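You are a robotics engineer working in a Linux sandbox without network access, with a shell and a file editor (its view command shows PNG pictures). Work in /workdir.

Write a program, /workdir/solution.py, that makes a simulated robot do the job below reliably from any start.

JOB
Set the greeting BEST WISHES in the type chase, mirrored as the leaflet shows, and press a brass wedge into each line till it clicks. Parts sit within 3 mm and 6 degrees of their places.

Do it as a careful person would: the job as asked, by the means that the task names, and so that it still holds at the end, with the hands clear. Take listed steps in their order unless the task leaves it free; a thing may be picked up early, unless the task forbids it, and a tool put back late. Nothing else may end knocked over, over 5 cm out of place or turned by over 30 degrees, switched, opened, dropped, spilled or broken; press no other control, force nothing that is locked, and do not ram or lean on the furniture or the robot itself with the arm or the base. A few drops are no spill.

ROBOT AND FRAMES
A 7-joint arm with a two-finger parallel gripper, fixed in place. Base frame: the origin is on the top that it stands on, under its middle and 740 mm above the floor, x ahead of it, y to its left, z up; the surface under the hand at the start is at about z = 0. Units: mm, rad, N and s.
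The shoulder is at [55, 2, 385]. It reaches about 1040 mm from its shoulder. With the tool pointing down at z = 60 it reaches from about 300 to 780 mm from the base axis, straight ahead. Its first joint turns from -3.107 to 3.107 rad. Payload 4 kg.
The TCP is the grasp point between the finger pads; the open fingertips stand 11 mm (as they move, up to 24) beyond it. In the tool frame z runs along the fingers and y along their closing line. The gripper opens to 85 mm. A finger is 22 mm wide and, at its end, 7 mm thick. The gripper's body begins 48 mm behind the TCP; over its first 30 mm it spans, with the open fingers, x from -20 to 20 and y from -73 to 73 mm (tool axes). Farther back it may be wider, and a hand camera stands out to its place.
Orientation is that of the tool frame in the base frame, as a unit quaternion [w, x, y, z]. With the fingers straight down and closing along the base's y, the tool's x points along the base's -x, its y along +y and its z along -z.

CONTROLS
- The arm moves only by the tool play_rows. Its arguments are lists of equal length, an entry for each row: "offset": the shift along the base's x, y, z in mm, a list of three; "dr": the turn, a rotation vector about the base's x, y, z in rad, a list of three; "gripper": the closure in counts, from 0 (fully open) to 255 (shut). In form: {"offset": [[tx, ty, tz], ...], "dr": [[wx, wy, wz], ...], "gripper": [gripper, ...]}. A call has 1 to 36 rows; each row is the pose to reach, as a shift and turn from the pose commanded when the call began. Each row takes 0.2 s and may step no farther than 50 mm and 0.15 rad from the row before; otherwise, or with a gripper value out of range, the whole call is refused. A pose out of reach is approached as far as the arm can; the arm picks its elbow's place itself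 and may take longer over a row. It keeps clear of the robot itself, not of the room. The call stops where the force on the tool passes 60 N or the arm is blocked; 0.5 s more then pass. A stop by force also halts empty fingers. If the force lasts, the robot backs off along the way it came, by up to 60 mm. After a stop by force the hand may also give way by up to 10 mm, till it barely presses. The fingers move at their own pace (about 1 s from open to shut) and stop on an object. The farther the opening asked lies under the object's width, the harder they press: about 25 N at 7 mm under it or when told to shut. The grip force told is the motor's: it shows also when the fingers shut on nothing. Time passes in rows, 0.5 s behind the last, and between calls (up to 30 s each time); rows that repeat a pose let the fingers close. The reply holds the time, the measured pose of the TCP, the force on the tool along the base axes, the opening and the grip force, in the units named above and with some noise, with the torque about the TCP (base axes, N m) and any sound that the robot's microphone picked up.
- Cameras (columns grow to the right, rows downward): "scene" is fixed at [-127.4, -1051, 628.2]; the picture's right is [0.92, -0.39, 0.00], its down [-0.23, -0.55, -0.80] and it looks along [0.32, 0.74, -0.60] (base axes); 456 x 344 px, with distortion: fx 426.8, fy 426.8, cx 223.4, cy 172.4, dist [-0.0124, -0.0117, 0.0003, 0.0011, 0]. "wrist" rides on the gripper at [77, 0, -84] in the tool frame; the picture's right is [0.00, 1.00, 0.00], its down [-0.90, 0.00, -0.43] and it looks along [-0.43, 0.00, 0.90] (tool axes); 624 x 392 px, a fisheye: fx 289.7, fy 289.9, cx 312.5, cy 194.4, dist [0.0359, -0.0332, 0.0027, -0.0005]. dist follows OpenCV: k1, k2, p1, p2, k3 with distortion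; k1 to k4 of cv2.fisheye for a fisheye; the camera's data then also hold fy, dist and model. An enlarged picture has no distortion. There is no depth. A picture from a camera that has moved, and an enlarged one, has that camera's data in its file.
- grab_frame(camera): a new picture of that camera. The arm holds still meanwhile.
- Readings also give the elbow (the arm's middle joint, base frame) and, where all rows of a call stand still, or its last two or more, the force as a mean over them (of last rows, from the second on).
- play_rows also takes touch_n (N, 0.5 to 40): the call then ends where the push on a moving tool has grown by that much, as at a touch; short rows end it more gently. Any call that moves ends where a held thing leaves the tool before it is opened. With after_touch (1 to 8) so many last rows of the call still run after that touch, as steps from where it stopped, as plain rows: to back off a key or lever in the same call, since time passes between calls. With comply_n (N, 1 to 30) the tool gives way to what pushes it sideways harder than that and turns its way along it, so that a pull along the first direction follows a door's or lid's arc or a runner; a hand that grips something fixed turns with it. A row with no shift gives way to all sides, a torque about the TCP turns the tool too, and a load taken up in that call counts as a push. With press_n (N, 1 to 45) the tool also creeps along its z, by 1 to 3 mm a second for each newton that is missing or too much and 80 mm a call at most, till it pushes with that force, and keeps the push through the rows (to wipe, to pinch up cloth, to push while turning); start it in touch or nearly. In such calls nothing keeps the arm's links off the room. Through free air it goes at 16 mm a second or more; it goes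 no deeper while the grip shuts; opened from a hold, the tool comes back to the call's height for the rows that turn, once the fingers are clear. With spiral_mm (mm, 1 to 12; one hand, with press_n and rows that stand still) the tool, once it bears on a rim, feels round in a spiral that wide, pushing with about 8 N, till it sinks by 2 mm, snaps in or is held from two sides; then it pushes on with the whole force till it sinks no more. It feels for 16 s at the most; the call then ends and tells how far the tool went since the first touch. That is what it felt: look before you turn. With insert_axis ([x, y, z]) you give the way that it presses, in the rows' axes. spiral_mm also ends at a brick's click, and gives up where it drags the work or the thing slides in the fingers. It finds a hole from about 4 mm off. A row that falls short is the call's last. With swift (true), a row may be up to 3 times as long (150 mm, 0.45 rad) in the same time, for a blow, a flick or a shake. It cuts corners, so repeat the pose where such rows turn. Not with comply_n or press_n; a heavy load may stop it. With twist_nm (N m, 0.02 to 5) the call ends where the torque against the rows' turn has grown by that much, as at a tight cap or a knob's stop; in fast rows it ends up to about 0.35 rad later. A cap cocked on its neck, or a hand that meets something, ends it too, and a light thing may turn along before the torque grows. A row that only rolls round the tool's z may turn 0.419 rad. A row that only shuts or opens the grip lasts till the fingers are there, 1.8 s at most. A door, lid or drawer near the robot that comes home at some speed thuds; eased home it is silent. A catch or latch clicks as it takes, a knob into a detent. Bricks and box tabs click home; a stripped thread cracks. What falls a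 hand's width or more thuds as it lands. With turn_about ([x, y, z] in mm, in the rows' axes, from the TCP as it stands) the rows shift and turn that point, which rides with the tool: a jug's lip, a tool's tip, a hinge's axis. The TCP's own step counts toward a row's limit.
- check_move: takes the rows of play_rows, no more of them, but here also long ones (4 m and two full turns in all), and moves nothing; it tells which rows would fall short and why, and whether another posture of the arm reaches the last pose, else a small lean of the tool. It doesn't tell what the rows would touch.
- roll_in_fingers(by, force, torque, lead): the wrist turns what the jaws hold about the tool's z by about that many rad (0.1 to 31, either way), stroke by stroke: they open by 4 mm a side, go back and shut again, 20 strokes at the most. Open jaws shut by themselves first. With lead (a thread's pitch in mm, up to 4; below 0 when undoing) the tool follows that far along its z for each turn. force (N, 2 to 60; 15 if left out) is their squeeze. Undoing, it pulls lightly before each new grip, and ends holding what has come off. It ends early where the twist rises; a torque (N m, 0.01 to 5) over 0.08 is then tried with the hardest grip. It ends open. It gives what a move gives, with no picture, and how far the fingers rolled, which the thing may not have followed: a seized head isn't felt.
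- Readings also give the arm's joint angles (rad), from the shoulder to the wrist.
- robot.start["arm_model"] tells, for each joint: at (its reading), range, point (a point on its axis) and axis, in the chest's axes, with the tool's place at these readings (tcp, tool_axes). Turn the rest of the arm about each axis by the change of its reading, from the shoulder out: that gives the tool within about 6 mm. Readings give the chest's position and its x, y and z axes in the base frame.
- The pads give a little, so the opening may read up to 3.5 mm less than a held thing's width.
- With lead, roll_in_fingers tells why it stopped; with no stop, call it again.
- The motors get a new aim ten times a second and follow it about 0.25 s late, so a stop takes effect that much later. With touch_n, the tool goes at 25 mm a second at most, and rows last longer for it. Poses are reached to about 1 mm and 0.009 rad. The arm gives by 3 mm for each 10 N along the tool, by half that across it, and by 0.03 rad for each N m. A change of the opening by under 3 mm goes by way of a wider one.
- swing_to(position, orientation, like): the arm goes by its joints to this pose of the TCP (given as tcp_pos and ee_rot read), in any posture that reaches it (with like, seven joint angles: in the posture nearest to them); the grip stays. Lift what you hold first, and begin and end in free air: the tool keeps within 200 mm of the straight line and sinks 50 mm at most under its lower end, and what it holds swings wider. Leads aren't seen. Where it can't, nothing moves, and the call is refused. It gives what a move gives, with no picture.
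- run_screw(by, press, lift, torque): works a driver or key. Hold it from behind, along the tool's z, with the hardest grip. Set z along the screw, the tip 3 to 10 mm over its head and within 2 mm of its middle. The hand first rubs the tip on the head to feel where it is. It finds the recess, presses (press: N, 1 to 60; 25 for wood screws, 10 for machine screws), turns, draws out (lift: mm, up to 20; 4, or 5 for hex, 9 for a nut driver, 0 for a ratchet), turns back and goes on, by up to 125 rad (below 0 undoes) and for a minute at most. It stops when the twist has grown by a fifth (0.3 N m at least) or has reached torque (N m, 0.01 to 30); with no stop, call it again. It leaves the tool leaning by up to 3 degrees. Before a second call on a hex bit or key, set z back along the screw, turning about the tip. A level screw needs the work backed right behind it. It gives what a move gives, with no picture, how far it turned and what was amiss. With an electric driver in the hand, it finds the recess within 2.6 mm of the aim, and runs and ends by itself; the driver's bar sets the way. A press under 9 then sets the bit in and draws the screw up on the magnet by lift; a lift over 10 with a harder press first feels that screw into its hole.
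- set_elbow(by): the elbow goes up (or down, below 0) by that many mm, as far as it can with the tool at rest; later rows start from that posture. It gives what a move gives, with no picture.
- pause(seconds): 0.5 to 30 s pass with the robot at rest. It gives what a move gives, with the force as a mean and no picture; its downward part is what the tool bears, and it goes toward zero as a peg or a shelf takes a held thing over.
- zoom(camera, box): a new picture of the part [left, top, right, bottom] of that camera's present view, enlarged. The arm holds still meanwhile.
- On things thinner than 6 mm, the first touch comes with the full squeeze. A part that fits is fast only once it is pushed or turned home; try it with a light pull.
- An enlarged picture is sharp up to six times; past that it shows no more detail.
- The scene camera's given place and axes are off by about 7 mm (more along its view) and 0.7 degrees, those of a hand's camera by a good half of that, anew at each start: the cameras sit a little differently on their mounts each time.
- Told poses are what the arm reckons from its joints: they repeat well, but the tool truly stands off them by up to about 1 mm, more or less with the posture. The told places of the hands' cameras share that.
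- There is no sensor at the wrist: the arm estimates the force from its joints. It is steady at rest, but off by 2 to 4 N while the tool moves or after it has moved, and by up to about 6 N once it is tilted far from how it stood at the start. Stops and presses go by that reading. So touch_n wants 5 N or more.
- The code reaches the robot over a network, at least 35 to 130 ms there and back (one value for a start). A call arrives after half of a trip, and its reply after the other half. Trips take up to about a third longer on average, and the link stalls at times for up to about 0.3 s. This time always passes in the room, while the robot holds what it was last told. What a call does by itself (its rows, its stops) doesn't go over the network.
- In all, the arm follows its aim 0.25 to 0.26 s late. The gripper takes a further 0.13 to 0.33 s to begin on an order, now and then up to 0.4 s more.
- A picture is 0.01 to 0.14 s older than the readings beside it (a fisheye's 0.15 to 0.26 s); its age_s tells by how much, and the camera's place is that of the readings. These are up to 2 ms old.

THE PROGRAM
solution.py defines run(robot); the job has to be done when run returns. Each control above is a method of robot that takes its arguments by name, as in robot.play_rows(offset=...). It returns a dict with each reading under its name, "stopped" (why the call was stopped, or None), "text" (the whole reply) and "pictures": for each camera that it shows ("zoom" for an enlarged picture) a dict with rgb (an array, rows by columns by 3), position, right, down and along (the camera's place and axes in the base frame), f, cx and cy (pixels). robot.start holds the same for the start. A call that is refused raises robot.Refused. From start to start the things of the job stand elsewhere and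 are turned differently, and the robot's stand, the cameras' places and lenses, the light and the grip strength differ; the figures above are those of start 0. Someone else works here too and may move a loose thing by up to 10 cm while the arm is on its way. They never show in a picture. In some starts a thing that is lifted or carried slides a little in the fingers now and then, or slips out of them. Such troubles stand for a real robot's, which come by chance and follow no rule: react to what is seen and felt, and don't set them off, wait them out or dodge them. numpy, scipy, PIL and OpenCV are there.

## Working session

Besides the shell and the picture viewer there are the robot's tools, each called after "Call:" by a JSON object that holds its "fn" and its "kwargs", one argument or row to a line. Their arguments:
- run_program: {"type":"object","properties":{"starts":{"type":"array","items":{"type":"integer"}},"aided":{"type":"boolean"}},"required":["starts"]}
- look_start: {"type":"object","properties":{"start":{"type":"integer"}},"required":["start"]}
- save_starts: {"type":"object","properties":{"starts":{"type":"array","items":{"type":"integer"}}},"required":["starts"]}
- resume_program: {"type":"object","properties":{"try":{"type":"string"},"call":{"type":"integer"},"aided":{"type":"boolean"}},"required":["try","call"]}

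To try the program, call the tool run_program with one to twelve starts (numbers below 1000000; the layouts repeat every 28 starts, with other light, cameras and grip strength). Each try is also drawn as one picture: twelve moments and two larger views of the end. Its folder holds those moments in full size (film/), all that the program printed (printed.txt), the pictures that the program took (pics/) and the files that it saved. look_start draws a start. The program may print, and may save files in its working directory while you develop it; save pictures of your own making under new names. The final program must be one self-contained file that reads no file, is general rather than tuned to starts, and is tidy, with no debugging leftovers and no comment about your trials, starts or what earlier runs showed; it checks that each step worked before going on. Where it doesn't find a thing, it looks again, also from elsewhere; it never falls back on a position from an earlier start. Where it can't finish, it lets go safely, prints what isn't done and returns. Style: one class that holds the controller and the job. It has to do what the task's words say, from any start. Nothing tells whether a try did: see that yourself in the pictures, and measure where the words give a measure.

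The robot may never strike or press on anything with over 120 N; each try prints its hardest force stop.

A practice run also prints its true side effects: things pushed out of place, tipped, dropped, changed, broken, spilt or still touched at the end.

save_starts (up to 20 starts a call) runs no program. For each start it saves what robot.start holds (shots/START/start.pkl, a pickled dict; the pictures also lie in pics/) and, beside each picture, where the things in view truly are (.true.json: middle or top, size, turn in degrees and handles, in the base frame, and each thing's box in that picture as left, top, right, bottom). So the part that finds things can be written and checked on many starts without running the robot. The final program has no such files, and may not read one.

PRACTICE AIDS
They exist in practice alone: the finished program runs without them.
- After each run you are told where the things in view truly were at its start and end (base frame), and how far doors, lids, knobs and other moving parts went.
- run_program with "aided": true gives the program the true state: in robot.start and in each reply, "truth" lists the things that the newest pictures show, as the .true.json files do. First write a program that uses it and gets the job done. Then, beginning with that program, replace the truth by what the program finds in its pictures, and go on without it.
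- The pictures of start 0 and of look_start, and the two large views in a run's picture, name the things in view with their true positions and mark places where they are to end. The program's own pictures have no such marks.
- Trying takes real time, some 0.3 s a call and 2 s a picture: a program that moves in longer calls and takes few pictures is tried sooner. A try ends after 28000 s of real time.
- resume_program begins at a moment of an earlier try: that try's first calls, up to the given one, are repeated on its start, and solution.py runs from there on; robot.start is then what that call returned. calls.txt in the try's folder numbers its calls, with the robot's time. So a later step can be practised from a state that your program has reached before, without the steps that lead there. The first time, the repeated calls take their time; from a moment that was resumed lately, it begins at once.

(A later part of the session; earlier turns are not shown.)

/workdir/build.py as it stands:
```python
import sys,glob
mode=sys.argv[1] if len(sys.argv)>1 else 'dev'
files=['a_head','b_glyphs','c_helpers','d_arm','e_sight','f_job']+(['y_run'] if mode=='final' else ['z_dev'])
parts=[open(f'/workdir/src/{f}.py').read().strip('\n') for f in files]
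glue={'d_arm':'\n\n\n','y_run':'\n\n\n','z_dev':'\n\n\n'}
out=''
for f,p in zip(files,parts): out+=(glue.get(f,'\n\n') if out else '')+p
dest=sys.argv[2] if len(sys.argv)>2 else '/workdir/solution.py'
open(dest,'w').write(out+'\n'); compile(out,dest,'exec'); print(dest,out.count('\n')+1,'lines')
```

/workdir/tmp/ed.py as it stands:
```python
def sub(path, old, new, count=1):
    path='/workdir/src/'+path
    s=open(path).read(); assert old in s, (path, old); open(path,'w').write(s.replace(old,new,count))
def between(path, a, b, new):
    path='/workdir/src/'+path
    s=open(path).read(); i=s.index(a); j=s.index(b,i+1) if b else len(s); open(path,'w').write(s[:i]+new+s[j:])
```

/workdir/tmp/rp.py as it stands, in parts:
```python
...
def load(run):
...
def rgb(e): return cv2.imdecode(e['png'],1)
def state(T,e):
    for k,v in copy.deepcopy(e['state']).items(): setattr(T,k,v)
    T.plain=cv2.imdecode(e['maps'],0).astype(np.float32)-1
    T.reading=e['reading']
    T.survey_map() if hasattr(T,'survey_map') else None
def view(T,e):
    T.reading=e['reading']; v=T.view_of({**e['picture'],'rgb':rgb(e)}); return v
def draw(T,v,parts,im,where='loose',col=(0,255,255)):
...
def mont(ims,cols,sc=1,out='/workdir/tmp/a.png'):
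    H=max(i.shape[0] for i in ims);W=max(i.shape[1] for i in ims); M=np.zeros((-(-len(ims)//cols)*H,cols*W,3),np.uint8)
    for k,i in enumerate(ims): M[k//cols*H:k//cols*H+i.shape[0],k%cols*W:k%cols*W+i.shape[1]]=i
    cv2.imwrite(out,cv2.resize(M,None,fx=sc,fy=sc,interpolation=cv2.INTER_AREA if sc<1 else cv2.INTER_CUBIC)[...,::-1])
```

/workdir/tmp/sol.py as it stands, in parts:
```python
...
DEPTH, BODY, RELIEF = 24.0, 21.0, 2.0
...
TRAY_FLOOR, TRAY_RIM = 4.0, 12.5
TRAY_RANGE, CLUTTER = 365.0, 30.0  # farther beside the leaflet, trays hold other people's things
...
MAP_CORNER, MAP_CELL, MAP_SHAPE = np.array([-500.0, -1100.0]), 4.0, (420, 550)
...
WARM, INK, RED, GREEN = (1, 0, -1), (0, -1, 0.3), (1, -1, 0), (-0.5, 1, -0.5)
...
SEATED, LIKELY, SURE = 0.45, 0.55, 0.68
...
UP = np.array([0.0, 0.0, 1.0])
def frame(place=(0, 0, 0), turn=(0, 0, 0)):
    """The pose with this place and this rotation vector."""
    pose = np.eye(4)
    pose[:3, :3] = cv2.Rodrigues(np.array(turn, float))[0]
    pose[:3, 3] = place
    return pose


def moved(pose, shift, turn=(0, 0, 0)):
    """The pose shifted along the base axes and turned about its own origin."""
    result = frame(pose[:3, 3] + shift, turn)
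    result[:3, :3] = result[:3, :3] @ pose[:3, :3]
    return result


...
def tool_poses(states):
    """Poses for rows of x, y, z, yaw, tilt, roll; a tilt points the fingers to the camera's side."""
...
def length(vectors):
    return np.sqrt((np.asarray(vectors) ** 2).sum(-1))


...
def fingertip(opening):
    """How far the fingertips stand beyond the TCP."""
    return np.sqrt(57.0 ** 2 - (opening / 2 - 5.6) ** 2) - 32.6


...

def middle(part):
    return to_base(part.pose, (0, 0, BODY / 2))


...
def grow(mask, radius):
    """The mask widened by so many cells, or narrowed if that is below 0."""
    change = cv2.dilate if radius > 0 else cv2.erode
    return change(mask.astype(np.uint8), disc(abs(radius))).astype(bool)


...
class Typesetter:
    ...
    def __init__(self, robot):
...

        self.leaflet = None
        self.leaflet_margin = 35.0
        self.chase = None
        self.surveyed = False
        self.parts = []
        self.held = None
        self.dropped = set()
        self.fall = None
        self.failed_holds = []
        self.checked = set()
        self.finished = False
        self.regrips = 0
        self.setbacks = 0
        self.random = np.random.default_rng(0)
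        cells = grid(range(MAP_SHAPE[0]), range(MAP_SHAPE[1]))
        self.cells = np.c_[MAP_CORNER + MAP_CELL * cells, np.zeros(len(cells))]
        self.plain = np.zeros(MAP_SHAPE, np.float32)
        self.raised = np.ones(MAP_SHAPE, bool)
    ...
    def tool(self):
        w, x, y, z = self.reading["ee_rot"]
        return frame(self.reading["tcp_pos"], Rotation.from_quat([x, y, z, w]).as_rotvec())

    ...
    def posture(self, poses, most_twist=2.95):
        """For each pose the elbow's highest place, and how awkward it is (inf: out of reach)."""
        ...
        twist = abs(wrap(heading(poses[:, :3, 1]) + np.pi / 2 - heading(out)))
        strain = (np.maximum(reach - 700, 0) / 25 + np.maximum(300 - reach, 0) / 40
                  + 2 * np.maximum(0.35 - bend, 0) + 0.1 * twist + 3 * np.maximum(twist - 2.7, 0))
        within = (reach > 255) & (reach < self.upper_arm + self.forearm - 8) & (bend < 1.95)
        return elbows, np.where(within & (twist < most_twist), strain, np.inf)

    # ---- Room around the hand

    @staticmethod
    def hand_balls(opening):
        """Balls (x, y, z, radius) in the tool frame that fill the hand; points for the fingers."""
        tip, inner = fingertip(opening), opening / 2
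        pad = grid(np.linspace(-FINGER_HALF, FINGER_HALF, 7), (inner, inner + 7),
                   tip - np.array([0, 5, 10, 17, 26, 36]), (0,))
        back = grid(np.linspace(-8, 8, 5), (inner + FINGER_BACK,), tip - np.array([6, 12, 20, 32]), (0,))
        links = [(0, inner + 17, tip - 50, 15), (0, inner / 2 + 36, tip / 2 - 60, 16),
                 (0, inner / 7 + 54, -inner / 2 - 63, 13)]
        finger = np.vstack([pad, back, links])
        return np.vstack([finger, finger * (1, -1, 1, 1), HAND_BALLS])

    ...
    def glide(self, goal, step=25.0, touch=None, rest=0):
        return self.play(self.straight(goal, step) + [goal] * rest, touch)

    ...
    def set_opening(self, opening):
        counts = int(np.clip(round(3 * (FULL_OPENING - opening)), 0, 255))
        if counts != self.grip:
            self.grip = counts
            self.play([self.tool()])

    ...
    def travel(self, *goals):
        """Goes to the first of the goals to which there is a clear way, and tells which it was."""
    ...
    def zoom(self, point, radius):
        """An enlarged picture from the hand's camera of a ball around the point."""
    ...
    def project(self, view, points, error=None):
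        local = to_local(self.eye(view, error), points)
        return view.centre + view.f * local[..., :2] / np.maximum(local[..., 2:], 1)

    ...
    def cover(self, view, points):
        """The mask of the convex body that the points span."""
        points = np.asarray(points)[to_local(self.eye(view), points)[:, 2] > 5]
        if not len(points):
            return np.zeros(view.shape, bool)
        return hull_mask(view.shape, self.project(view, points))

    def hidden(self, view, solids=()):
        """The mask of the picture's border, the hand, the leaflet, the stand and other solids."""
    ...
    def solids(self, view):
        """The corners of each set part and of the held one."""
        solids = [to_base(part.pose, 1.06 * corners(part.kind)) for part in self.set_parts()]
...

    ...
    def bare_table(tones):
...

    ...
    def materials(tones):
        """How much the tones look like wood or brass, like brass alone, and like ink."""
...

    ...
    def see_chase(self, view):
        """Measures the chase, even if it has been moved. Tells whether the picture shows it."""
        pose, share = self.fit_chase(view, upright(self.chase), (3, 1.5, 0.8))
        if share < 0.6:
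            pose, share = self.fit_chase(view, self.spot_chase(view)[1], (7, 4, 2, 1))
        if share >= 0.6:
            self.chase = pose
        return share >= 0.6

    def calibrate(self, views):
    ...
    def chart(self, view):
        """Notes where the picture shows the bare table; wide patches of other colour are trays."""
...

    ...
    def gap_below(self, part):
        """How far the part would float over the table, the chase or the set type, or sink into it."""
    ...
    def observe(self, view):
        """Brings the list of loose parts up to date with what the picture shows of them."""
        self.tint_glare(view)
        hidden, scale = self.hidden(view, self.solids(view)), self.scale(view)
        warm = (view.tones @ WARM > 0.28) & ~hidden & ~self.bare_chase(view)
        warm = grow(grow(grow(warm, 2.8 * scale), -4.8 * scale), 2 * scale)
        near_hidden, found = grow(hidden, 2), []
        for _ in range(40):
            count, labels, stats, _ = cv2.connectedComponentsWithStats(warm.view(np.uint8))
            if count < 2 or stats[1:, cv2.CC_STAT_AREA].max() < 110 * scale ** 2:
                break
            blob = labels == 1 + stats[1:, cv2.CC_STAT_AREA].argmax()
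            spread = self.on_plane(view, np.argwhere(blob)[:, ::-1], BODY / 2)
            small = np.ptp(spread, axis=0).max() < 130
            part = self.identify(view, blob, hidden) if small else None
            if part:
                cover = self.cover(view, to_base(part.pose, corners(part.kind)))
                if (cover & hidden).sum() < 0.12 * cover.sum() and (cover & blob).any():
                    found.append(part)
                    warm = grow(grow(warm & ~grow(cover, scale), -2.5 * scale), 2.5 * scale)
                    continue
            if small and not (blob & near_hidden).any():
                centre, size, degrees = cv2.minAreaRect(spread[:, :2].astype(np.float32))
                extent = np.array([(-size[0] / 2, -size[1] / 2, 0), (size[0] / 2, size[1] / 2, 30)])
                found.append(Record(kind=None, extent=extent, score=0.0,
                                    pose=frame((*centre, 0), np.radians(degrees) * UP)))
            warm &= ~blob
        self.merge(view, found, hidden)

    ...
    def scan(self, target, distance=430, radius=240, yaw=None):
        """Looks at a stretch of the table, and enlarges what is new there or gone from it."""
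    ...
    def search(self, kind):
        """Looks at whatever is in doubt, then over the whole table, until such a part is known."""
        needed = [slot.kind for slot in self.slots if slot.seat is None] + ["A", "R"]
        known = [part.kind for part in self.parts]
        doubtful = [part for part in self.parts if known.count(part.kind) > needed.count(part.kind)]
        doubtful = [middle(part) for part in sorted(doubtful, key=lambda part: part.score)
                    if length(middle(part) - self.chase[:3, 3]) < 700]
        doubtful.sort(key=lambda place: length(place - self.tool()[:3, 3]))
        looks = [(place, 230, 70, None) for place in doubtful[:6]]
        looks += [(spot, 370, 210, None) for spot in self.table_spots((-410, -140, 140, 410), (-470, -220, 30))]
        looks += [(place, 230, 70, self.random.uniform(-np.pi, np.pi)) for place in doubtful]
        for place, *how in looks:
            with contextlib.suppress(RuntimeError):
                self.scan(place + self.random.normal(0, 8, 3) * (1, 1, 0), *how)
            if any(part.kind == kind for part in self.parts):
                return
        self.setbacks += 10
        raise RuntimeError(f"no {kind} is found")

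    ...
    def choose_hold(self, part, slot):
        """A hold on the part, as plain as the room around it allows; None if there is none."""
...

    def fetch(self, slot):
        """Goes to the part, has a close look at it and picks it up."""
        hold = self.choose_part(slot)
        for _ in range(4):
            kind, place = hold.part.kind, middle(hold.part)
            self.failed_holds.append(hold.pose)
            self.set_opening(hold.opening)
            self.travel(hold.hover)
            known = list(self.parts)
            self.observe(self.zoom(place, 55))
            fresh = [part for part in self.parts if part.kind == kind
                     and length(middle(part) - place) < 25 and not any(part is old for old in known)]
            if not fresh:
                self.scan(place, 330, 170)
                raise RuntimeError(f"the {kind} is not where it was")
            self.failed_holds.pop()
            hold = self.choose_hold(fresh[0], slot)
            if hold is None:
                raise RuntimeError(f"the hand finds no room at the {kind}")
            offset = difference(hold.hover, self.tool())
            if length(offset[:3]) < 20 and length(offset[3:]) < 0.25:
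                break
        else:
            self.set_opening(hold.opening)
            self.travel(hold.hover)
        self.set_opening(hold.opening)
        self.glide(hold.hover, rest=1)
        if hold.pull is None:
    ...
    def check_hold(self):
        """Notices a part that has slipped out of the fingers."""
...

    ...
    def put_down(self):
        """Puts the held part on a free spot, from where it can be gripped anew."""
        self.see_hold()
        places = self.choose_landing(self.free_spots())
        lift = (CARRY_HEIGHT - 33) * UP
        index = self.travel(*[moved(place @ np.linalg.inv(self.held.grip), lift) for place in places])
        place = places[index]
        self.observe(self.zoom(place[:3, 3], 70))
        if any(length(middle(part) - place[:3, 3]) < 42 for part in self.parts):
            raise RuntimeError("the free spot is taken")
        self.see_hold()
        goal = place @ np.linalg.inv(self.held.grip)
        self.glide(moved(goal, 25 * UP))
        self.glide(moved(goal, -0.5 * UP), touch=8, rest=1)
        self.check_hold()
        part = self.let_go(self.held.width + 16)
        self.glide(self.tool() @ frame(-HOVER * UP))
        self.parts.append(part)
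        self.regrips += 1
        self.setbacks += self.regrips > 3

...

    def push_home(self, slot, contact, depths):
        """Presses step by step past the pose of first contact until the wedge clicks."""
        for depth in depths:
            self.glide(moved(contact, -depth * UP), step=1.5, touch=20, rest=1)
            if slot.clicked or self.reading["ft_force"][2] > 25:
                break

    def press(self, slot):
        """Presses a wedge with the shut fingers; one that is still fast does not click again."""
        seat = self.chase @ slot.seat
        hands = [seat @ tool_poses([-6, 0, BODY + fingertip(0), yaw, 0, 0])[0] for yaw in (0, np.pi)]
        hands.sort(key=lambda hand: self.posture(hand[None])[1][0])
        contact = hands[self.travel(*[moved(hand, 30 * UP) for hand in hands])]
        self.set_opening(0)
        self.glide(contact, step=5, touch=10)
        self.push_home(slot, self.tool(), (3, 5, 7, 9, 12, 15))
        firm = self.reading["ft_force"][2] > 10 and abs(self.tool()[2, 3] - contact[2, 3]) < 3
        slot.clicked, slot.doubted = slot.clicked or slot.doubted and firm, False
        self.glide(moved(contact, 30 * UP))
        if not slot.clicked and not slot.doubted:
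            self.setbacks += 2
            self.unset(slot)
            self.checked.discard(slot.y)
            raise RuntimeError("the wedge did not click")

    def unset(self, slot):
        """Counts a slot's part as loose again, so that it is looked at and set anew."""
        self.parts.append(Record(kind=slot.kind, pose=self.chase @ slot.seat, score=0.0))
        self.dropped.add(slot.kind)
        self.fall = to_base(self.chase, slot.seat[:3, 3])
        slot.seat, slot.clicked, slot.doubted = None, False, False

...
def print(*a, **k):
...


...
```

```bash
cd /workdir; cat > tmp/t21.py <<'E'
from rp import *
import os
for run in sorted(os.listdir('/workdir/runs')):
    if not os.path.exists(f'/workdir/runs/{run}/views.pkl') or run[:3] in('013','015','016','018','019'): continue
    T,L=load(run)
    idx=[i for i in range(len(L)) if L[i]['by'][-1]=='look' and 'scan' in L[i]['by']][:6]
    H=np.zeros(8); hi=[]
    for i in idx:
        state(T,L[i]); v=view(T,L[i]); im=cv2.blur(rgb(L[i]),(3,3))
        t=cv2.blur(v.tones,(3,3)); b=T.bare_table(t)&~T.hidden(v)
        raw=(t+T.balance)@RED
        sure=b&(t@GREEN>0.17)&(t@RED<-0.16)
        hi.append(np.percentile(im[...,0][sure],99.5) if sure.any() else 0)
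        H+=np.histogram(im[...,0][b],[0,200,215,225,230,235,240,245,256])[0]
    print(run,R_(T.balance,2),(100*H/H.sum()).round(1).tolist(),'table red max',max(hi,default=0))
E
cd tmp; python3 t21.py 2>&1 | cut -c1-150
```

```text
/workdir/tmp/t21.py:15: RuntimeWarning: invalid value encountered in divide
  print(run,R_(T.balance,2),(100*H/H.sum()).round(1).tolist(),'table red max',max(hi,default=0))
009_start11 [0.0, 0.0, 0.0] [nan, nan, nan, nan, nan, nan, nan, nan] table red max 0
009_start3 [0.0, 0.0, 0.0] [nan, nan, nan, nan, nan, nan, nan, nan] table red max 0
009_start7 [0.0, 0.0, 0.0] [nan, nan, nan, nan, nan, nan, nan, nan] table red max 0
009_start9 [0.0, 0.0, 0.0] [nan, nan, nan, nan, nan, nan, nan, nan] table red max 0
010_start16 [0.06, -0.03, 0.0] [100.0, 0.0, 0.0, 0.0, 0.0, 0.0, 0.0, 0.0] table red max 166.0
010_start19 [-0.02, -0.07, 0.0] [100.0, 0.0, 0.0, 0.0, 0.0, 0.0, 0.0, 0.0] table red max 164.0
010_start21 [0.02, -0.08, 0.0] [94.2, 2.4, 0.0, 0.0, 0.0, 0.0, 0.0, 3.3] table red max 207.0
010_start25 [-0.05, -0.11, 0.0] [100.0, 0.0, 0.0, 0.0, 0.0, 0.0, 0.0, 0.0] table red max 175.0
010_start27 [0.09, -0.02, 0.0] [100.0, 0.0, 0.0, 0.0, 0.0, 0.0, 0.0, 0.0] table red max 158.0
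010_start35 [0.09, -0.03, 0.0] [100.0, 0.0, 0.0, 0.0, 0.0, 0.0, 0.0, 0.0] table red max 154.0
011_start1 [-0.01, -0.08, 0.0] [100.0, 0.0, 0.0, 0.0, 0.0, 0.0, 0.0, 0.0] table red max 157.0
011_start23 [0.02, -0.06, 0.0] [100.0, 0.0, 0.0, 0.0, 0.0, 0.0, 0.0, 0.0] table red max 181.0
012_start11 [-0.07, -0.12, 0.0] [100.0, 0.0, 0.0, 0.0, 0.0, 0.0, 0.0, 0.0] table red max 166.0
012_start19 [-0.02, -0.08, 0.0] [100.0, 0.0, 0.0, 0.0, 0.0, 0.0, 0.0, 0.0] table red max 167.0
012_start24 [0.07, -0.03, 0.0] [100.0, 0.0, 0.0, 0.0, 0.0, 0.0, 0.0, 0.0] table red max 177.0
012_start27 [0.09, -0.02, 0.0] [100.0, 0.0, 0.0, 0.0, 0.0, 0.0, 0.0, 0.0] table red max 152.0
014_start11 [-0.07, -0.12, 0.0] [100.0, 0.0, 0.0, 0.0, 0.0, 0.0, 0.0, 0.0] table red max 175.0
014_start24 [0.07, -0.03, 0.0] [100.0, 0.0, 0.0, 0.0, 0.0, 0.0, 0.0, 0.0] table red max 184.0
017_start31 [-0.0, -0.07, 0.0] [100.0, 0.0, 0.0, 0.0, 0.0, 0.0, 0.0, 0.0] table red max 173.0
017_start37 [-0.0, -0.08, 0.0] [99.7, 0.2, 0.0, 0.0, 0.0, 0.0, 0.0, 0.0] table red max 201.0
017_start44 [-0.07, -0.1, 0.0] [100.0, 0.0, 0.0, 0.0, 0.0, 0.0, 0.0, 0.0] table red max 167.0
017_start49 [0.07, -0.04, 0.0] [100.0, 0.0, 0.0, 0.0, 0.0, 0.0, 0.0, 0.0] table red max 181.0
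017_start53 [0.01, -0.06, 0.0] [100.0, 0.0, 0.0, 0.0, 0.0, 0.0, 0.0, 0.0] table red max 180.0
017_start63 [-0.0, -0.09, 0.0] [100.0, 0.0, 0.0, 0.0, 0.0, 0.0, 0.0, 0.0] table red max 177.0
020_start2 [0.1, -0.04, 0.0] [66.0, 12.2, 4.3, 1.7, 1.4, 0.4, 0.2, 13.8] table red max 237.0
020_start4 [-0.06, -0.09, 0.0] [100.0, 0.0, 0.0, 0.0, 0.0, 0.0, 0.0, 0.0] table red max 154.0
```

```bash
cd /workdir; cut -c1-200 runs/020_start4/dev.txt | uniq | sed -n 1,200p | grep -v 'cost 0\.' | tail -52 | head -40
```

```text
[16s #6] calibrate True [5.95, 0.62, 11.03] [-0.22, 0.07, 0.22] [393.5, -205.9, -0.1] yaw -52.1 tilt 0.0 balance [-0.06, -0.09, 0.0]
[22s #7] leaflet [618.0, 78.8, 0.0] yaw -48.0 tilt 0.0 -> [631.1, 58.7, -0.0] yaw -45.4 tilt 0.0 6.0
[51s #65] parts wedge:0.80 R:0.73 I:0.77 flower:0.81 S:0.74 flower:0.81 wedge:0.72 B:0.78 W:0.75 E:0.69 S:0.73 S:0.77 E:0.74 A:0.73 H:0.59 T:0.74
[51s #65] CORRUPT flower
Setback: the flower is not where it was
[80s #73]   hold True [0.7, 0.6, 2.6] [0.0, -1.1, -0.1] w 24.1
[98s #75] pick B [736.1, -328.6, -0.1] yaw -1.9 tilt 0.1 score 0.81 cost 5.1 open 43 tool [-12.0, 10.0, -0.0]
[104s #75] put_down B
[159s #86] CORRUPT chase
[183s #88]   chase True [-30.9, -79.0, -0.6] [0.0, -0.0, -14.3]
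Setback: the S is not where it was
[197s #94]   hold True [0.9, 0.5, -1.9] [0.0, 0.6, 0.0] w 24.1
[209s #95] CORRUPT T
Setback: the S is not where it was
[233s #101] pick T [294.6, -102.7, -0.2] yaw -121.6 tilt 0.1 score 0.83 cost 2.2 open 40 tool [-122.0, -0.0, -0.0]
Setback: the flower is not where it was
[275s #113] pick flower [918.5, -152.1, -0.2] yaw 39.0 tilt 0.1 score 0.84 cost 6.7 open 43 tool [29.0, 60.0, -0.0]
[281s #113] put_down flower
[281s #114]   hold True [0.1, 0.8, -2.8] [0.0, -0.6, -0.1] w 24.1
[348s #124]   ! None snap F [-1.8, 3.2, 9.5] at [372.6, -142.3, 47.6] w 24.1  ['step', 'set_part', 'push_home', 'glide']
[373s #129]   seat W [1.2, -0.3, 0.5] [0.3, -0.4, -0.1] 0.77 0.87
[373s #129] CORRUPT I
Setback: the I is not where it was
[408s #140] CORRUPT chase
[420s #142]   chase True [-83.2, 13.4, -0.3] [0.0, -0.0, -14.2]
[440s #147] pick H [208.1, 130.4, -0.1] yaw 88.7 tilt 0.6 score 0.85 cost 5.2 open 40 tool [-91.0, 30.0, -0.0]
[446s #147] put_down H
[473s #151] unwind [0.466, 0.75, 0.33, 2.196, 2.36, -0.311, -1.028]
[491s #151] unwound [-0.449, 0.298, 0.04, 1.6, -0.016, 1.243, 0.017] [435.7, -192.3, 375.9]
[494s #153]   hold True [0.2, 0.7, 2.1] [-0.0, -0.7, -0.0] w 24.1
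[538s #159] pick S [545.3, -97.5, -0.1] yaw 129.3 tilt 0.3 score 0.81 cost 1.2 open 40 tool [-51.0, -0.0, -0.0]
[580s #165] pick wedge [473.3, 270.3, -0.2] yaw -90.8 tilt 0.4 score 0.83 cost 4.9 open 30 tool [179.0, -10.0, -0.0]
[586s #165] put_down wedge
[586s #166]   hold True [-0.4, 0.6, 2.4] [0.1, 0.4, -0.0] w 14.0
[601s #169] pick wedge [399.8, 120.2, 3.8] yaw -14.5 tilt 0.1 score 0.76 cost 1.2 open 40 tool [-14.0, 0.0, -0.0]
[614s #171]   ! None snap F [-1.1, 1.0, 2.3] at [337.2, -170.0, 46.5] w 24.1  ['attempt', 'step', 'set_part', 'glide']
[628s #172]   ! stopped in row 6: touch None F [-0.6, 0.2, 2.7] at [372.8, -142.9, 55.1] w 0.0  ['withdraw', 'press', 'push_home', 'glide']
[630s #172]   ! stopped in row 7: touch None F [-0.3, -0.2, 2.1] at [372.9, -142.4, 55.2] w 0.0  ['withdraw', 'press', 'push_home', 'glide']
[632s #172]   ! stopped in row 7: touch None F [-1.4, 1.4, 3.0] at [372.8, -142.7, 55.2] w 0.0  ['withdraw', 'press', 'push_home', 'glide']
[634s #172]   ! stopped in row 7: touch None F [-0.1, 0.2, 1.7] at [372.7, -142.5, 55.2] w 0.0  ['withdraw', 'press', 'push_home', 'glide']
```

```bash
cd /workdir; cut -c1-200 runs/020_start4/dev.txt | uniq | tail -14;  cat > tmp/t22.py <<'E'
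from rp import *
T,L=load('020_start4')
for i in range(171,184): print(i,L[i]['by'][-4:],R_(L[i]['reading']['tcp_pos']), [(p.kind,round(p.score,2)) for p in L[i]['state']['parts']])
ims=[]
for i in range(172,181):
    state(T,L[i]); v=view(T,L[i]); im=rgb(L[i]).copy()
    h=T.hidden(v,T.solids(v)); im[h]=im[h]//2
    im=draw(T,v,T.parts,im)
    ims.append(im)
mont(ims,3,0.7)
E
cd tmp; python3 t22.py
```

```text
[580s #165] pick wedge [473.3, 270.3, -0.2] yaw -90.8 tilt 0.4 score 0.83 cost 4.9 open 30 tool [179.0, -10.0, -0.0]
[586s #165] put_down wedge
[586s #166]   hold True [-0.4, 0.6, 2.4] [0.1, 0.4, -0.0] w 14.0
[601s #169] pick wedge [399.8, 120.2, 3.8] yaw -14.5 tilt 0.1 score 0.76 cost 1.2 open 40 tool [-14.0, 0.0, -0.0]
[614s #171]   ! None snap F [-1.1, 1.0, 2.3] at [337.2, -170.0, 46.5] w 24.1  ['attempt', 'step', 'set_part', 'glide']
[628s #172]   ! stopped in row 6: touch None F [-0.6, 0.2, 2.7] at [372.8, -142.9, 55.1] w 0.0  ['withdraw', 'press', 'push_home', 'glide']
[630s #172]   ! stopped in row 7: touch None F [-0.3, -0.2, 2.1] at [372.9, -142.4, 55.2] w 0.0  ['withdraw', 'press', 'push_home', 'glide']
[632s #172]   ! stopped in row 7: touch None F [-1.4, 1.4, 3.0] at [372.8, -142.7, 55.2] w 0.0  ['withdraw', 'press', 'push_home', 'glide']
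[634s #172]   ! stopped in row 7: touch None F [-0.1, 0.2, 1.7] at [372.7, -142.5, 55.2] w 0.0  ['withdraw', 'press', 'push_home', 'glide']
Setback: the wedge did not click
[639s #177] press
Setback: the wedge is not where it was
Not done: the wedge in line 1 is not in its place
[1419s #397] END setbacks 46 open 1 cpu 422
171 ['work', 'attempt', 'step', 'set_part'] [338.8, -170.3, 84.9] [('A', np.float64(0.77)), ('R', 0.72)]
172 ['attempt', 'step', 'scan', 'look'] [348.8, -101.3, 240.3] [('A', np.float64(0.77)), ('R', 0.72), ('wedge', 0.0)]
173 ['work', 'attempt', 'step', 'scan'] [348.8, -101.3, 240.3] [('A', np.float64(0.77)), ('R', 0.72), ('wedge', 0.0)]
174 ['work', 'attempt', 'step', 'scan'] [348.8, -101.3, 240.3] [('A', np.float64(0.77)), ('wedge', 0.0), ('R', 0.77)]
175 ['work', 'attempt', 'step', 'scan'] [348.8, -101.3, 240.3] [('A', np.float64(0.77)), ('wedge', 0.0), ('R', 0.77)]
176 ['work', 'attempt', 'step', 'scan'] [348.8, -101.3, 240.3] [('A', np.float64(0.77)), ('R', 0.77), ('wedge', 0.75)]
177 ['attempt', 'step', 'check_line', 'look'] [390.4, -171.3, 149.0] [('A', np.float64(0.77)), ('R', 0.77), ('wedge', 0.75)]
178 ['attempt', 'step', 'fetch', 'fetch'] [371.6, -142.1, 95.1] [('A', np.float64(0.77)), ('R', 0.77), ('wedge', 0.75)]
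179 ['fetch', 'fetch', 'scan', 'look'] [348.4, -99.3, 251.8] [('A', np.float64(0.77)), ('R', 0.77), ('wedge', 0.75)]
180 ['step', 'fetch', 'fetch', 'scan'] [348.4, -99.3, 251.8] [('A', np.float64(0.77)), ('R', 0.77), ('wedge', 0.75)]
181 ['step', 'fetch', 'fetch', 'scan'] [348.4, -99.3, 251.8] [('A', np.float64(0.77)), ('wedge', 0.75), ('R', 0.57)]
182 ['step', 'fetch', 'fetch', 'scan'] [348.4, -99.3, 251.8] [('A', np.float64(0.77)), ('wedge', 0.75), ('R', 0.57)]
183 ['step', 'fetch', 'fetch', 'scan'] [348.4, -99.3, 251.8] [('A', np.float64(0.77)), ('wedge', 0.75), ('R', 0.73)]
```

View /workdir/tmp/a.png

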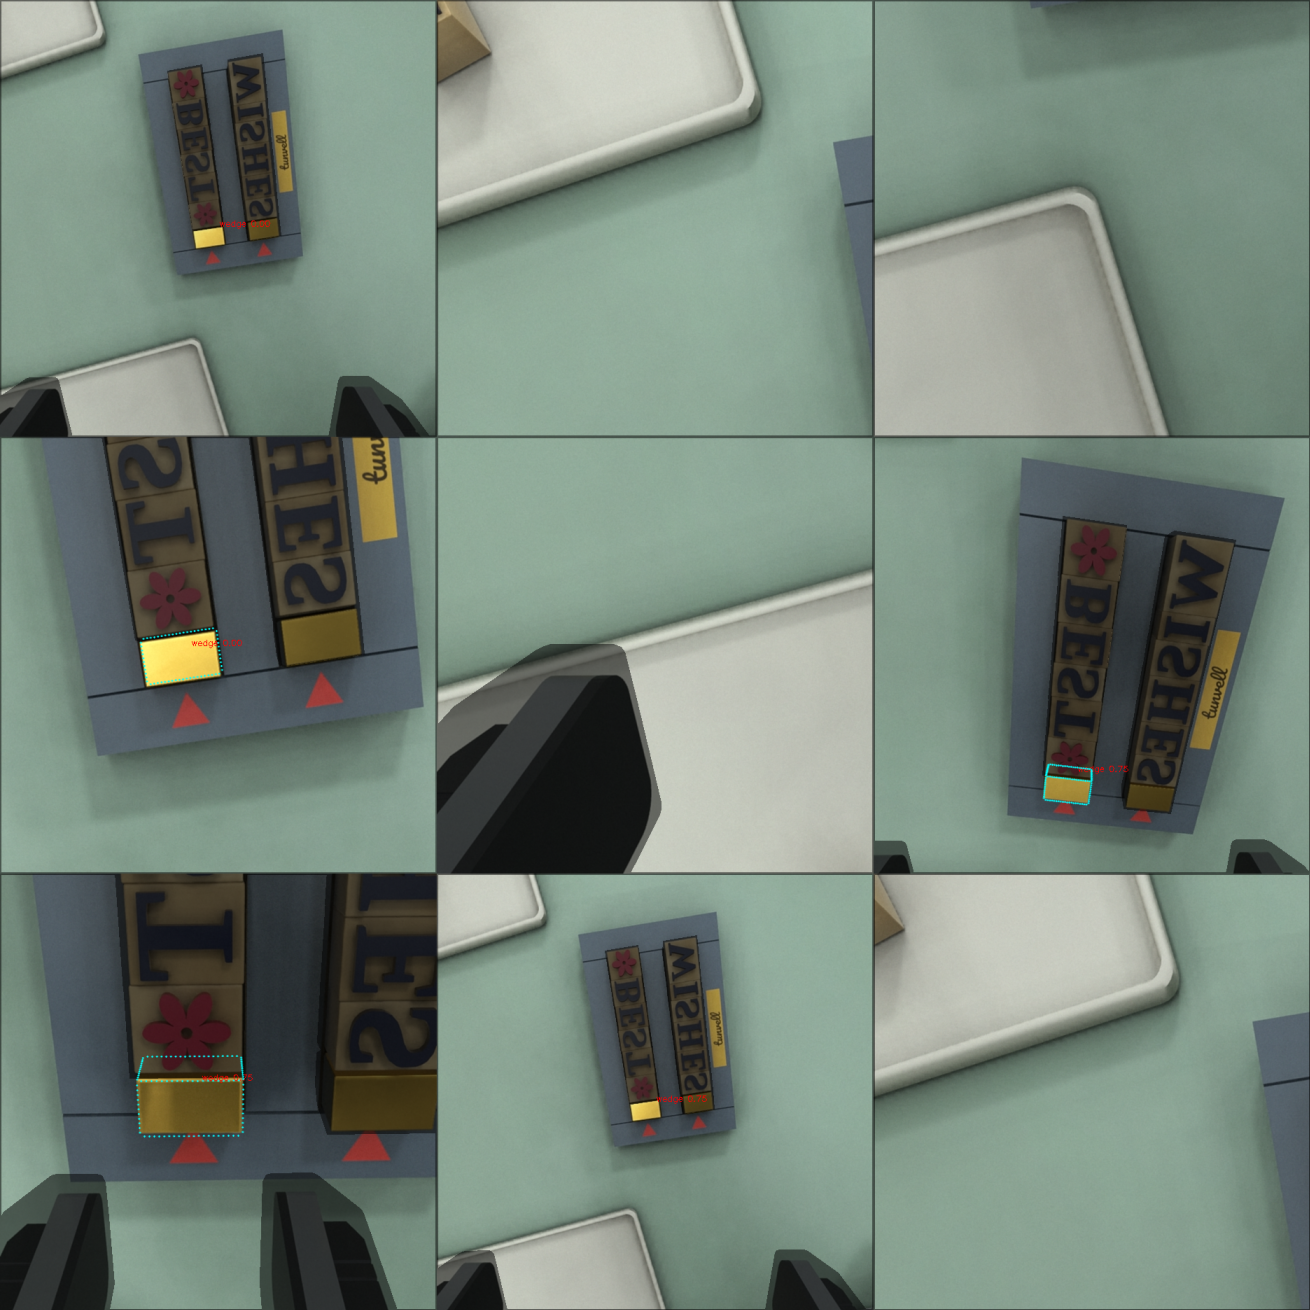

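```bash
cd /workdir; cat tmp/ed.py; cat > tmp/e30.py <<'E'
from ed import *
sub('e_sight', '''    @staticmethod
    def bare_table(tones):
        return (tones @ GREEN > 0.11) & (tones @ RED < -0.08)
''','''    def bare_table(self, tones):
        """Where the tones are the table's green; what is nearly white has no colour to go by."""
        white = tones[..., 0] + self.balance[0] > np.log(245)
        return (tones @ GREEN > 0.11) & (tones @ RED < -0.08) & ~white
''')
sub('e_sight', '''        if share >= 0.6:
            self.chase = pose
        return share >= 0.6
''','''        seen = share >= 0.6 and length((pose - self.chase)[:3, 3]) < 160
        if seen:
            self.chase = pose
        return seen
''')
sub('e_sight', '''        near_hidden, found = grow(hidden, 2), []
''','''        near_hidden, unseen, found = grow(hidden, 2), self.hidden(view), []
''')
sub('e_sight', '''                if (cover & hidden).sum() < 0.12 * cover.sum() and (cover & blob).any():
''','''                if (cover & unseen).sum() < 0.12 * cover.sum() and (cover & blob).any():
''')
sub('f_job', '''        needed = [slot.kind for slot in self.slots if slot.seat is None] + ["A", "R"]
''','''        self.dropped.add(kind)
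        needed = [slot.kind for slot in self.slots if slot.seat is None] + ["A", "R"]
''')
sub('f_job', '''            known = list(self.parts)
            self.observe(self.zoom(place, 55))
            fresh = [part for part in self.parts if part.kind == kind
                     and length(middle(part) - place) < 25 and not any(part is old for old in known)]
            if not fresh:
                self.scan(place, 330, 170)
                raise RuntimeError(f"the {kind} is not where it was")
            self.failed_holds.pop()
            hold = self.choose_hold(fresh[0], slot)
''','''            part = self.confirm(hold.part)
            self.failed_holds.pop()
            hold = self.choose_hold(part, slot)
''')
sub('f_job', '''            kind, place = hold.part.kind, middle(hold.part)
            self.failed_holds.append(hold.pose)
''','''            self.failed_holds.append(hold.pose)
''')
sub('f_job', '''                raise RuntimeError(f"the hand finds no room at the {kind}")
''','''                raise RuntimeError(f"the hand finds no room at the {part.kind}")
''')
sub('f_job', '''    def fetch(self, slot):
''','''    def confirm(self, sought):
        """The part as a close look shows it, or else as a second look from above has shown it."""
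        known, place = list(self.parts), middle(sought)
        self.observe(self.zoom(place, 55))
        near = [part for part in self.parts
                if part.kind == sought.kind and length(middle(part) - place) < 25]
        fresh = [part for part in near if not any(part is old for old in known)]
        if fresh or near and near[0].score > LIKELY and length(self.overlooked - place) < 10:
            return (fresh + near)[0]
        self.overlooked = place
        self.scan(place, 330, 170)
        raise RuntimeError(f"the {sought.kind} is not where it was")

    def fetch(self, slot):
''')
sub('d_arm', '''        self.fall = None
''','''        self.fall = None
        self.overlooked = np.zeros(3)
''')
sub('f_job', '''        self.glide(moved(goal, -0.5 * UP), touch=8, rest=1)
        self.check_hold()
''','''        self.glide(moved(goal, -0.5 * UP), touch=8, rest=1)
        self.check_hold()
        if self.tool()[2, 3] > goal[2, 3] + 6:
            self.parts.append(obstacle(place[:2, 3], (20, 20), 0))
            raise RuntimeError("something lies under the held part")
''')
sub('e_sight', '''                centre, size, degrees = cv2.minAreaRect(spread[:, :2].astype(np.float32))
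                extent = np.array([(-size[0] / 2, -size[1] / 2, 0), (size[0] / 2, size[1] / 2, 30)])
                found.append(Record(kind=None, extent=extent, score=0.0,
                                    pose=frame((*centre, 0), np.radians(degrees) * UP)))
''','''                found.append(obstacle(*cv2.minAreaRect(spread[:, :2].astype(np.float32))))
''')
sub('c_helpers', '''def middle(part):
''','''def obstacle(centre, size, degrees):
    """A thing of unknown kind that stands on this rectangle of the table."""
    half = np.r_[size, 0] / 2
    return Record(kind=None, extent=np.array([-half, half + CLUTTER * UP]), score=0.0,
                  pose=frame((*centre, 0), np.radians(degrees) * UP))


def middle(part):
''')
between('f_job','    def push_home(','    def unset(','''    def push_home(self, slot, contact, depths):
        """Presses step by step past the first contact, till the wedge clicks or gives no more."""
        for depth in depths:
            free = self.glide(moved(contact, -depth * UP), step=1.5, touch=20, rest=1)
            if slot.clicked or not free or self.reading["ft_force"][2] > 25:
                break
        return not free or self.reading["ft_force"][2] > 10

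    def press(self, slot):
        """Presses a wedge with the shut fingers; one that is still fast does not click again."""
        seat = self.chase @ slot.seat
        hands = [seat @ tool_poses([-6, 0, BODY + fingertip(0), yaw, 0, 0])[0] for yaw in (0, np.pi)]
        hands.sort(key=lambda hand: self.posture(hand[None])[1][0])
        contact = hands[self.travel(*[moved(hand, 30 * UP) for hand in hands])]
        self.set_opening(0)
        self.glide(contact, step=5, touch=10)
        firm = self.push_home(slot, self.tool(), (3, 5, 7, 9, 12, 15))
        fast = slot.doubted and firm and abs(self.tool()[2, 3] - contact[2, 3]) < 3
        slot.clicked, slot.doubted = slot.clicked or fast, False
        self.glide(moved(contact, 30 * UP))
        if not slot.clicked and not slot.doubted:
            self.setbacks += 2
            self.unset(slot)
            self.checked.discard(slot.y)
            raise RuntimeError("the wedge did not click")

''')
E
cd tmp; python3 e30.py; cd ..; python3 build.py dev tmp/sol.py; cat > tmp/t22.py <<'E'
from rp import *
T,L=load('020_start4')
for i in (175,177,178):
    state(T,L[i]); v=view(T,L[i]); T.parts=[]; T.observe(v); print(i,[(p.kind,round(p.score,2),P_(np.linalg.inv(T.chase)@p.pose)) for p in T.parts])
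T,L=load('020_start2')
for i in (136,138):
    state(T,L[i]); v=view(T,L[i]); T.parts=[]; T.dropped.add('I'); T.observe(v); print(i,[(p.kind,round(p.score,2),P_(p.pose)) for p in T.parts])
state(T,L[7]); ims=[]
for i in range(7,134):
    if L[i]['by'][-1]=='look' and 'scan' in L[i]['by']:
        pl=T.plain; state(T,L[i]); T.plain=pl; T.chart(view(T,L[i]))
    if i in (55,133):
        im=np.zeros(MAP_SHAPE+(3,),np.uint8)
        im[T.plain>0]=(0,160,0); im[T.plain<0]=(200,200,200)
        im2=np.zeros_like(im); im2[T.ground==0]=(0,160,0); im2[T.ground==TRAY_FLOOR]=(200,200,200); im2[T.ground==TRAY_RIM]=(90,90,200); im2[T.ground==CLUTTER]=(200,0,0)
        ims+=[im[80:280,60:300],im2[80:280,60:300]]
mont(ims,2,2)
E
cd tmp; python3 t22.py
```

```text
def sub(path, old, new, count=1):
    path='/workdir/src/'+path
    s=open(path).read(); assert old in s, (path, old); open(path,'w').write(s.replace(old,new,count))
def between(path, a, b, new):
    path='/workdir/src/'+path
    s=open(path).read(); i=s.index(a); j=s.index(b,i+1) if b else len(s); open(path,'w').write(s[:i]+new+s[j:])
tmp/sol.py 2052 lines
175 [('wedge', 0.75, '[-57.5, 21.5, 9.7] yaw -0.3 tilt 0.0')]
177 []
178 []
136 []
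138 [(None, 0.0, '[256.8, -263.4, 0.0] yaw 2.5 tilt 0.0')]Traceback (most recent call last):
  File "/workdir/tmp/e30.py", line 2, in <module>
    sub('e_sight', '''    @staticmethod
    ~~~^^^^^^^^^^^^^^^^^^^^^^^^^^^^^^^^
        def bare_table(tones):
        ^^^^^^^^^^^^^^^^^^^^^^
    ...<4 lines>...
            return (tones @ GREEN > 0.11) & (tones @ RED < -0.08) & ~white
            ^^^^^^^^^^^^^^^^^^^^^^^^^^^^^^^^^^^^^^^^^^^^^^^^^^^^^^^^^^^^^^
    ''')
    ^^^^
  File "/workdir/tmp/ed.py", line 3, in sub
    s=open(path).read(); assert old in s, (path, old); open(path,'w').write(s.replace(old,new,count))
      ~~~~^^^^^^
FileNotFoundError: [Errno 2] No such file or directory: '/workdir/src/e_sight'
```

```bash
cd /workdir; sed -i "s#path='/workdir/src/'+path#path='/workdir/src/'+path.replace('.py','')+'.py'#" tmp/ed.py; cd tmp; python3 e30.py; cd ..; python3 build.py dev tmp/sol.py; cd tmp; python3 t22.py
```

```text
tmp/sol.py 2070 lines
175 [('wedge', 0.75, '[-57.5, 21.5, 9.7] yaw -0.3 tilt 0.0')]
177 [('wedge', 0.87, '[-60.7, 20.3, 15.4] yaw -179.7 tilt 20.4')]
178 [('wedge', 0.82, '[-58.9, 22.1, 32.7] yaw 0.3 tilt 171.1')]
136 []
138 [(None, 0.0, '[256.8, -263.4, 0.0] yaw 2.5 tilt 0.0')]
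```

```bash
cd /workdir; cat > tmp/t23.py <<'E'
from rp import *
T,L=load('020_start2')
orig=T.fit_part
def fp(*a,**k):
    p=orig(*a,**k); F.append(p); return p
T.fit_part=fp
ims=[]
for i in (136,138):
    F=[]
    state(T,L[i]); v=view(T,L[i]); T.parts=[]; T.dropped.add('I'); T.observe(v); print(i,[(p.kind,round(p.score,2),P_(p.pose)) for p in T.parts])
    F.sort(key=lambda p:-p.score)
    for p in F[:5]: print('   ',p.kind,round(p.score,2),round(p.share,2),round(p.agree,2),P_(p.pose),round(T.gap_below(p),1))
    ims.append(draw(T,v,F[:1],rgb(L[i])))
    b=T.materials(v.tones); ims.append((np.dstack(b)*255).astype(np.uint8))
    c=T.project(v,np.array([[257,-263,16.]]))[0].astype(int); print(v.tones[c[1],c[0]]-v.tones[c[1],c[0],2], rgb(L[i])[c[1],c[0]])
mont(ims,2,0.8)
E
cd tmp; python3 t23.py
```

```text
136 []
    A 0.11 0.15 0.27 [220.0, -265.0, -0.0] yaw -139.5 tilt 0.0 -1.7
    flower 0.11 0.12 0.31 [220.6, -267.5, -0.0] yaw -48.7 tilt 0.0 -1.7
    flower 0.1 0.1 0.33 [220.8, -268.7, -0.0] yaw -47.6 tilt 0.0 -1.7
    A 0.1 0.15 0.27 [219.4, -265.8, -0.0] yaw -139.1 tilt 0.0 -1.7
    A 0.05 0.19 0.25 [218.4, -265.5, 1.9] yaw -140.3 tilt 15.6 -4.0
[0.3884654  0.34070063 0.        ] [217 179 132]
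138 [(None, 0.0, '[256.8, -263.4, 0.0] yaw 2.5 tilt 0.0')]
    I 0.68 0.79 0.77 [257.1, -273.2, 6.6] yaw 97.3 tilt 84.1 2.0
    I 0.68 0.79 0.77 [257.1, -273.2, 6.6] yaw -82.6 tilt 84.1 2.0
    I 0.57 0.62 0.77 [257.2, -269.3, 18.3] yaw -92.0 tilt 143.6 -3.3
    I 0.57 0.62 0.77 [257.2, -269.3, 18.3] yaw 88.0 tilt 143.6 -3.3
    I 0.56 0.59 0.78 [256.3, -258.1, 18.9] yaw 88.2 tilt 149.3 -3.4
[0.849494  0.8000002 0.       ] [252 208 156]
```

View /workdir/tmp/a.png

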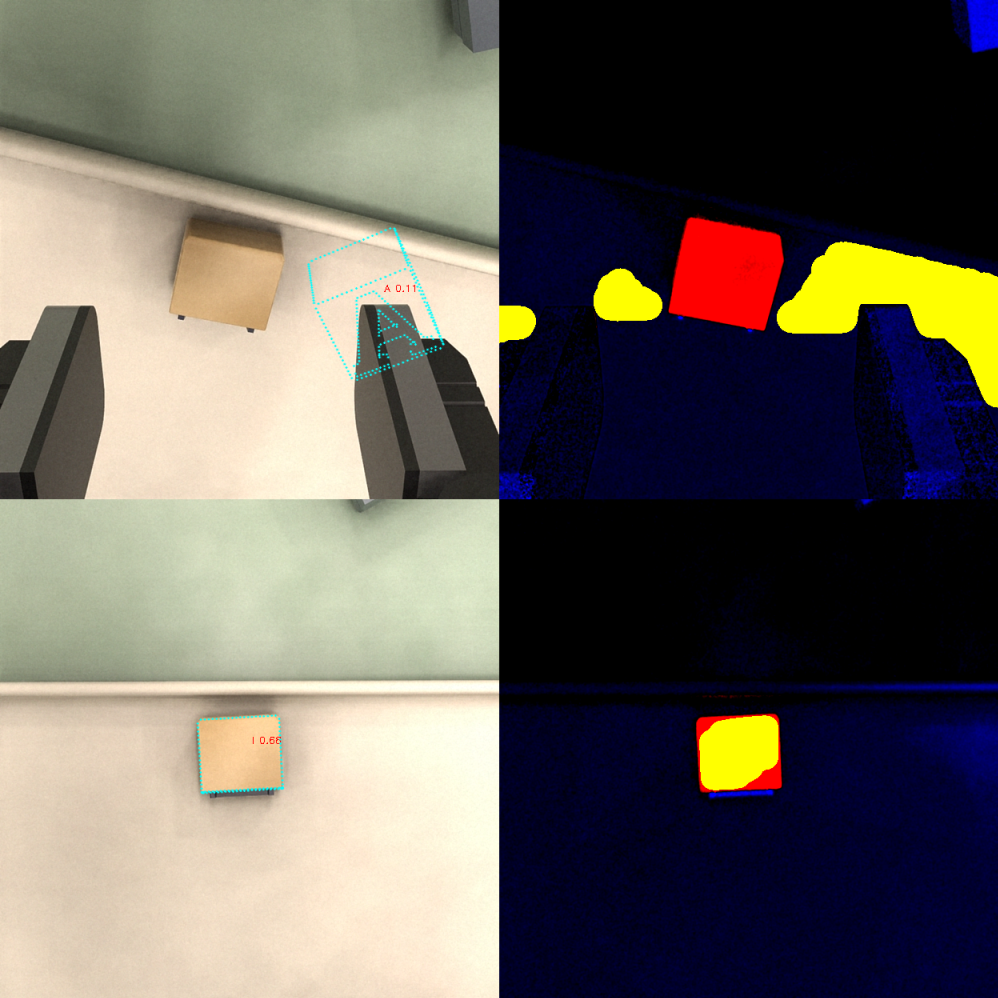

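```bash
cd /workdir; cat > tmp/t24.py <<'E'
from rp import *
import os
from multiprocessing import Pool
def job(run):
    T,L=load(run); out=[]
    for i,e in enumerate(L):
        if e['state']['chase'] is None or 'see_hold' in e['by'] or e['by'][-1]=='look' and 'scan' in e['by']: continue
        for k in ('mount_error','balance','leaflet'): setattr(T,k,e['state'][k])
        v=view(T,e); im=rgb(e)
        light,scale=v.tones[...,:2].min(2),T.scale(v)
        if (light>np.log(200)).sum()<20: continue
        window=np.ones((2*int(13*scale)+1,)*2,np.uint8)
        patches=cv2.morphologyEx(light,cv2.MORPH_TOPHAT,window)>0.22
        glare=grow(grow(patches&(light>np.log(200)),-3.5*scale),3.5*scale)
        if not glare.any(): continue
        glare&=~T.hidden(v)
        n,lab=cv2.connectedComponents(glare.view(np.uint8))
        for k in range(1,n):
            m=lab==k
            ring=grow(m,3*scale)&~grow(m,1.5*scale)
            med=np.median(light[m]); t=np.median(v.tones[m],0)
            ok=((light<med-0.15)|(v.tones@WARM>0.28))[ring].mean()
            c=np.argwhere(m).mean(0)[::-1]; h=int(25*scale)
            crop=cv2.resize(cv2.getRectSubPix(im,(2*h,2*h),tuple(map(float,c))),(96,96),interpolation=cv2.INTER_AREA)
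            out.append(dict(run=run,i=i,ring=ok,rgb=np.median(im[m],0),warm=t@WARM,red=t@RED,area=m.sum()/scale**2,crop=crop))
    return out
if __name__=='__main__':
    runs=[r for r in sorted(os.listdir('/workdir/runs')) if os.path.exists(f'/workdir/runs/{r}/views.pkl') and r[:3] in('010','011','012','014','017','020')]
    with Pool(6) as p: R=sum(p.map(job,runs),[])
    pickle.dump(R,open('glare.pkl','wb')); print(len(R))
E
cd tmp; nproc; time OMP_NUM_THREADS=1 python3 t24.py; cat > t25.py <<'E'
from rp import *
R=pickle.load(open('glare.pkl','rb'))
R=[r for r in R if r['warm']<0.6]
R.sort(key=lambda r:-r['ring']); print(len(R))
R=R[::max(1,len(R)//150+1)]
ims=[]
for r in R:
    im=r['crop'].copy(); cv2.putText(im,f"{r['ring']:.2f} {r['area']:.0f}",(2,11),0,.38,(255,0,0),1); cv2.putText(im,f"w{r['warm']:.2f} r{r['red']:.2f}",(2,92),0,.36,(0,0,255),1); ims.append(im)
mont(ims,15,1.05)
E
python3 t25.py
```

```text
2
1629
1392
real	1m17.361s
user	2m19.022s
sys	0m3.055s
```

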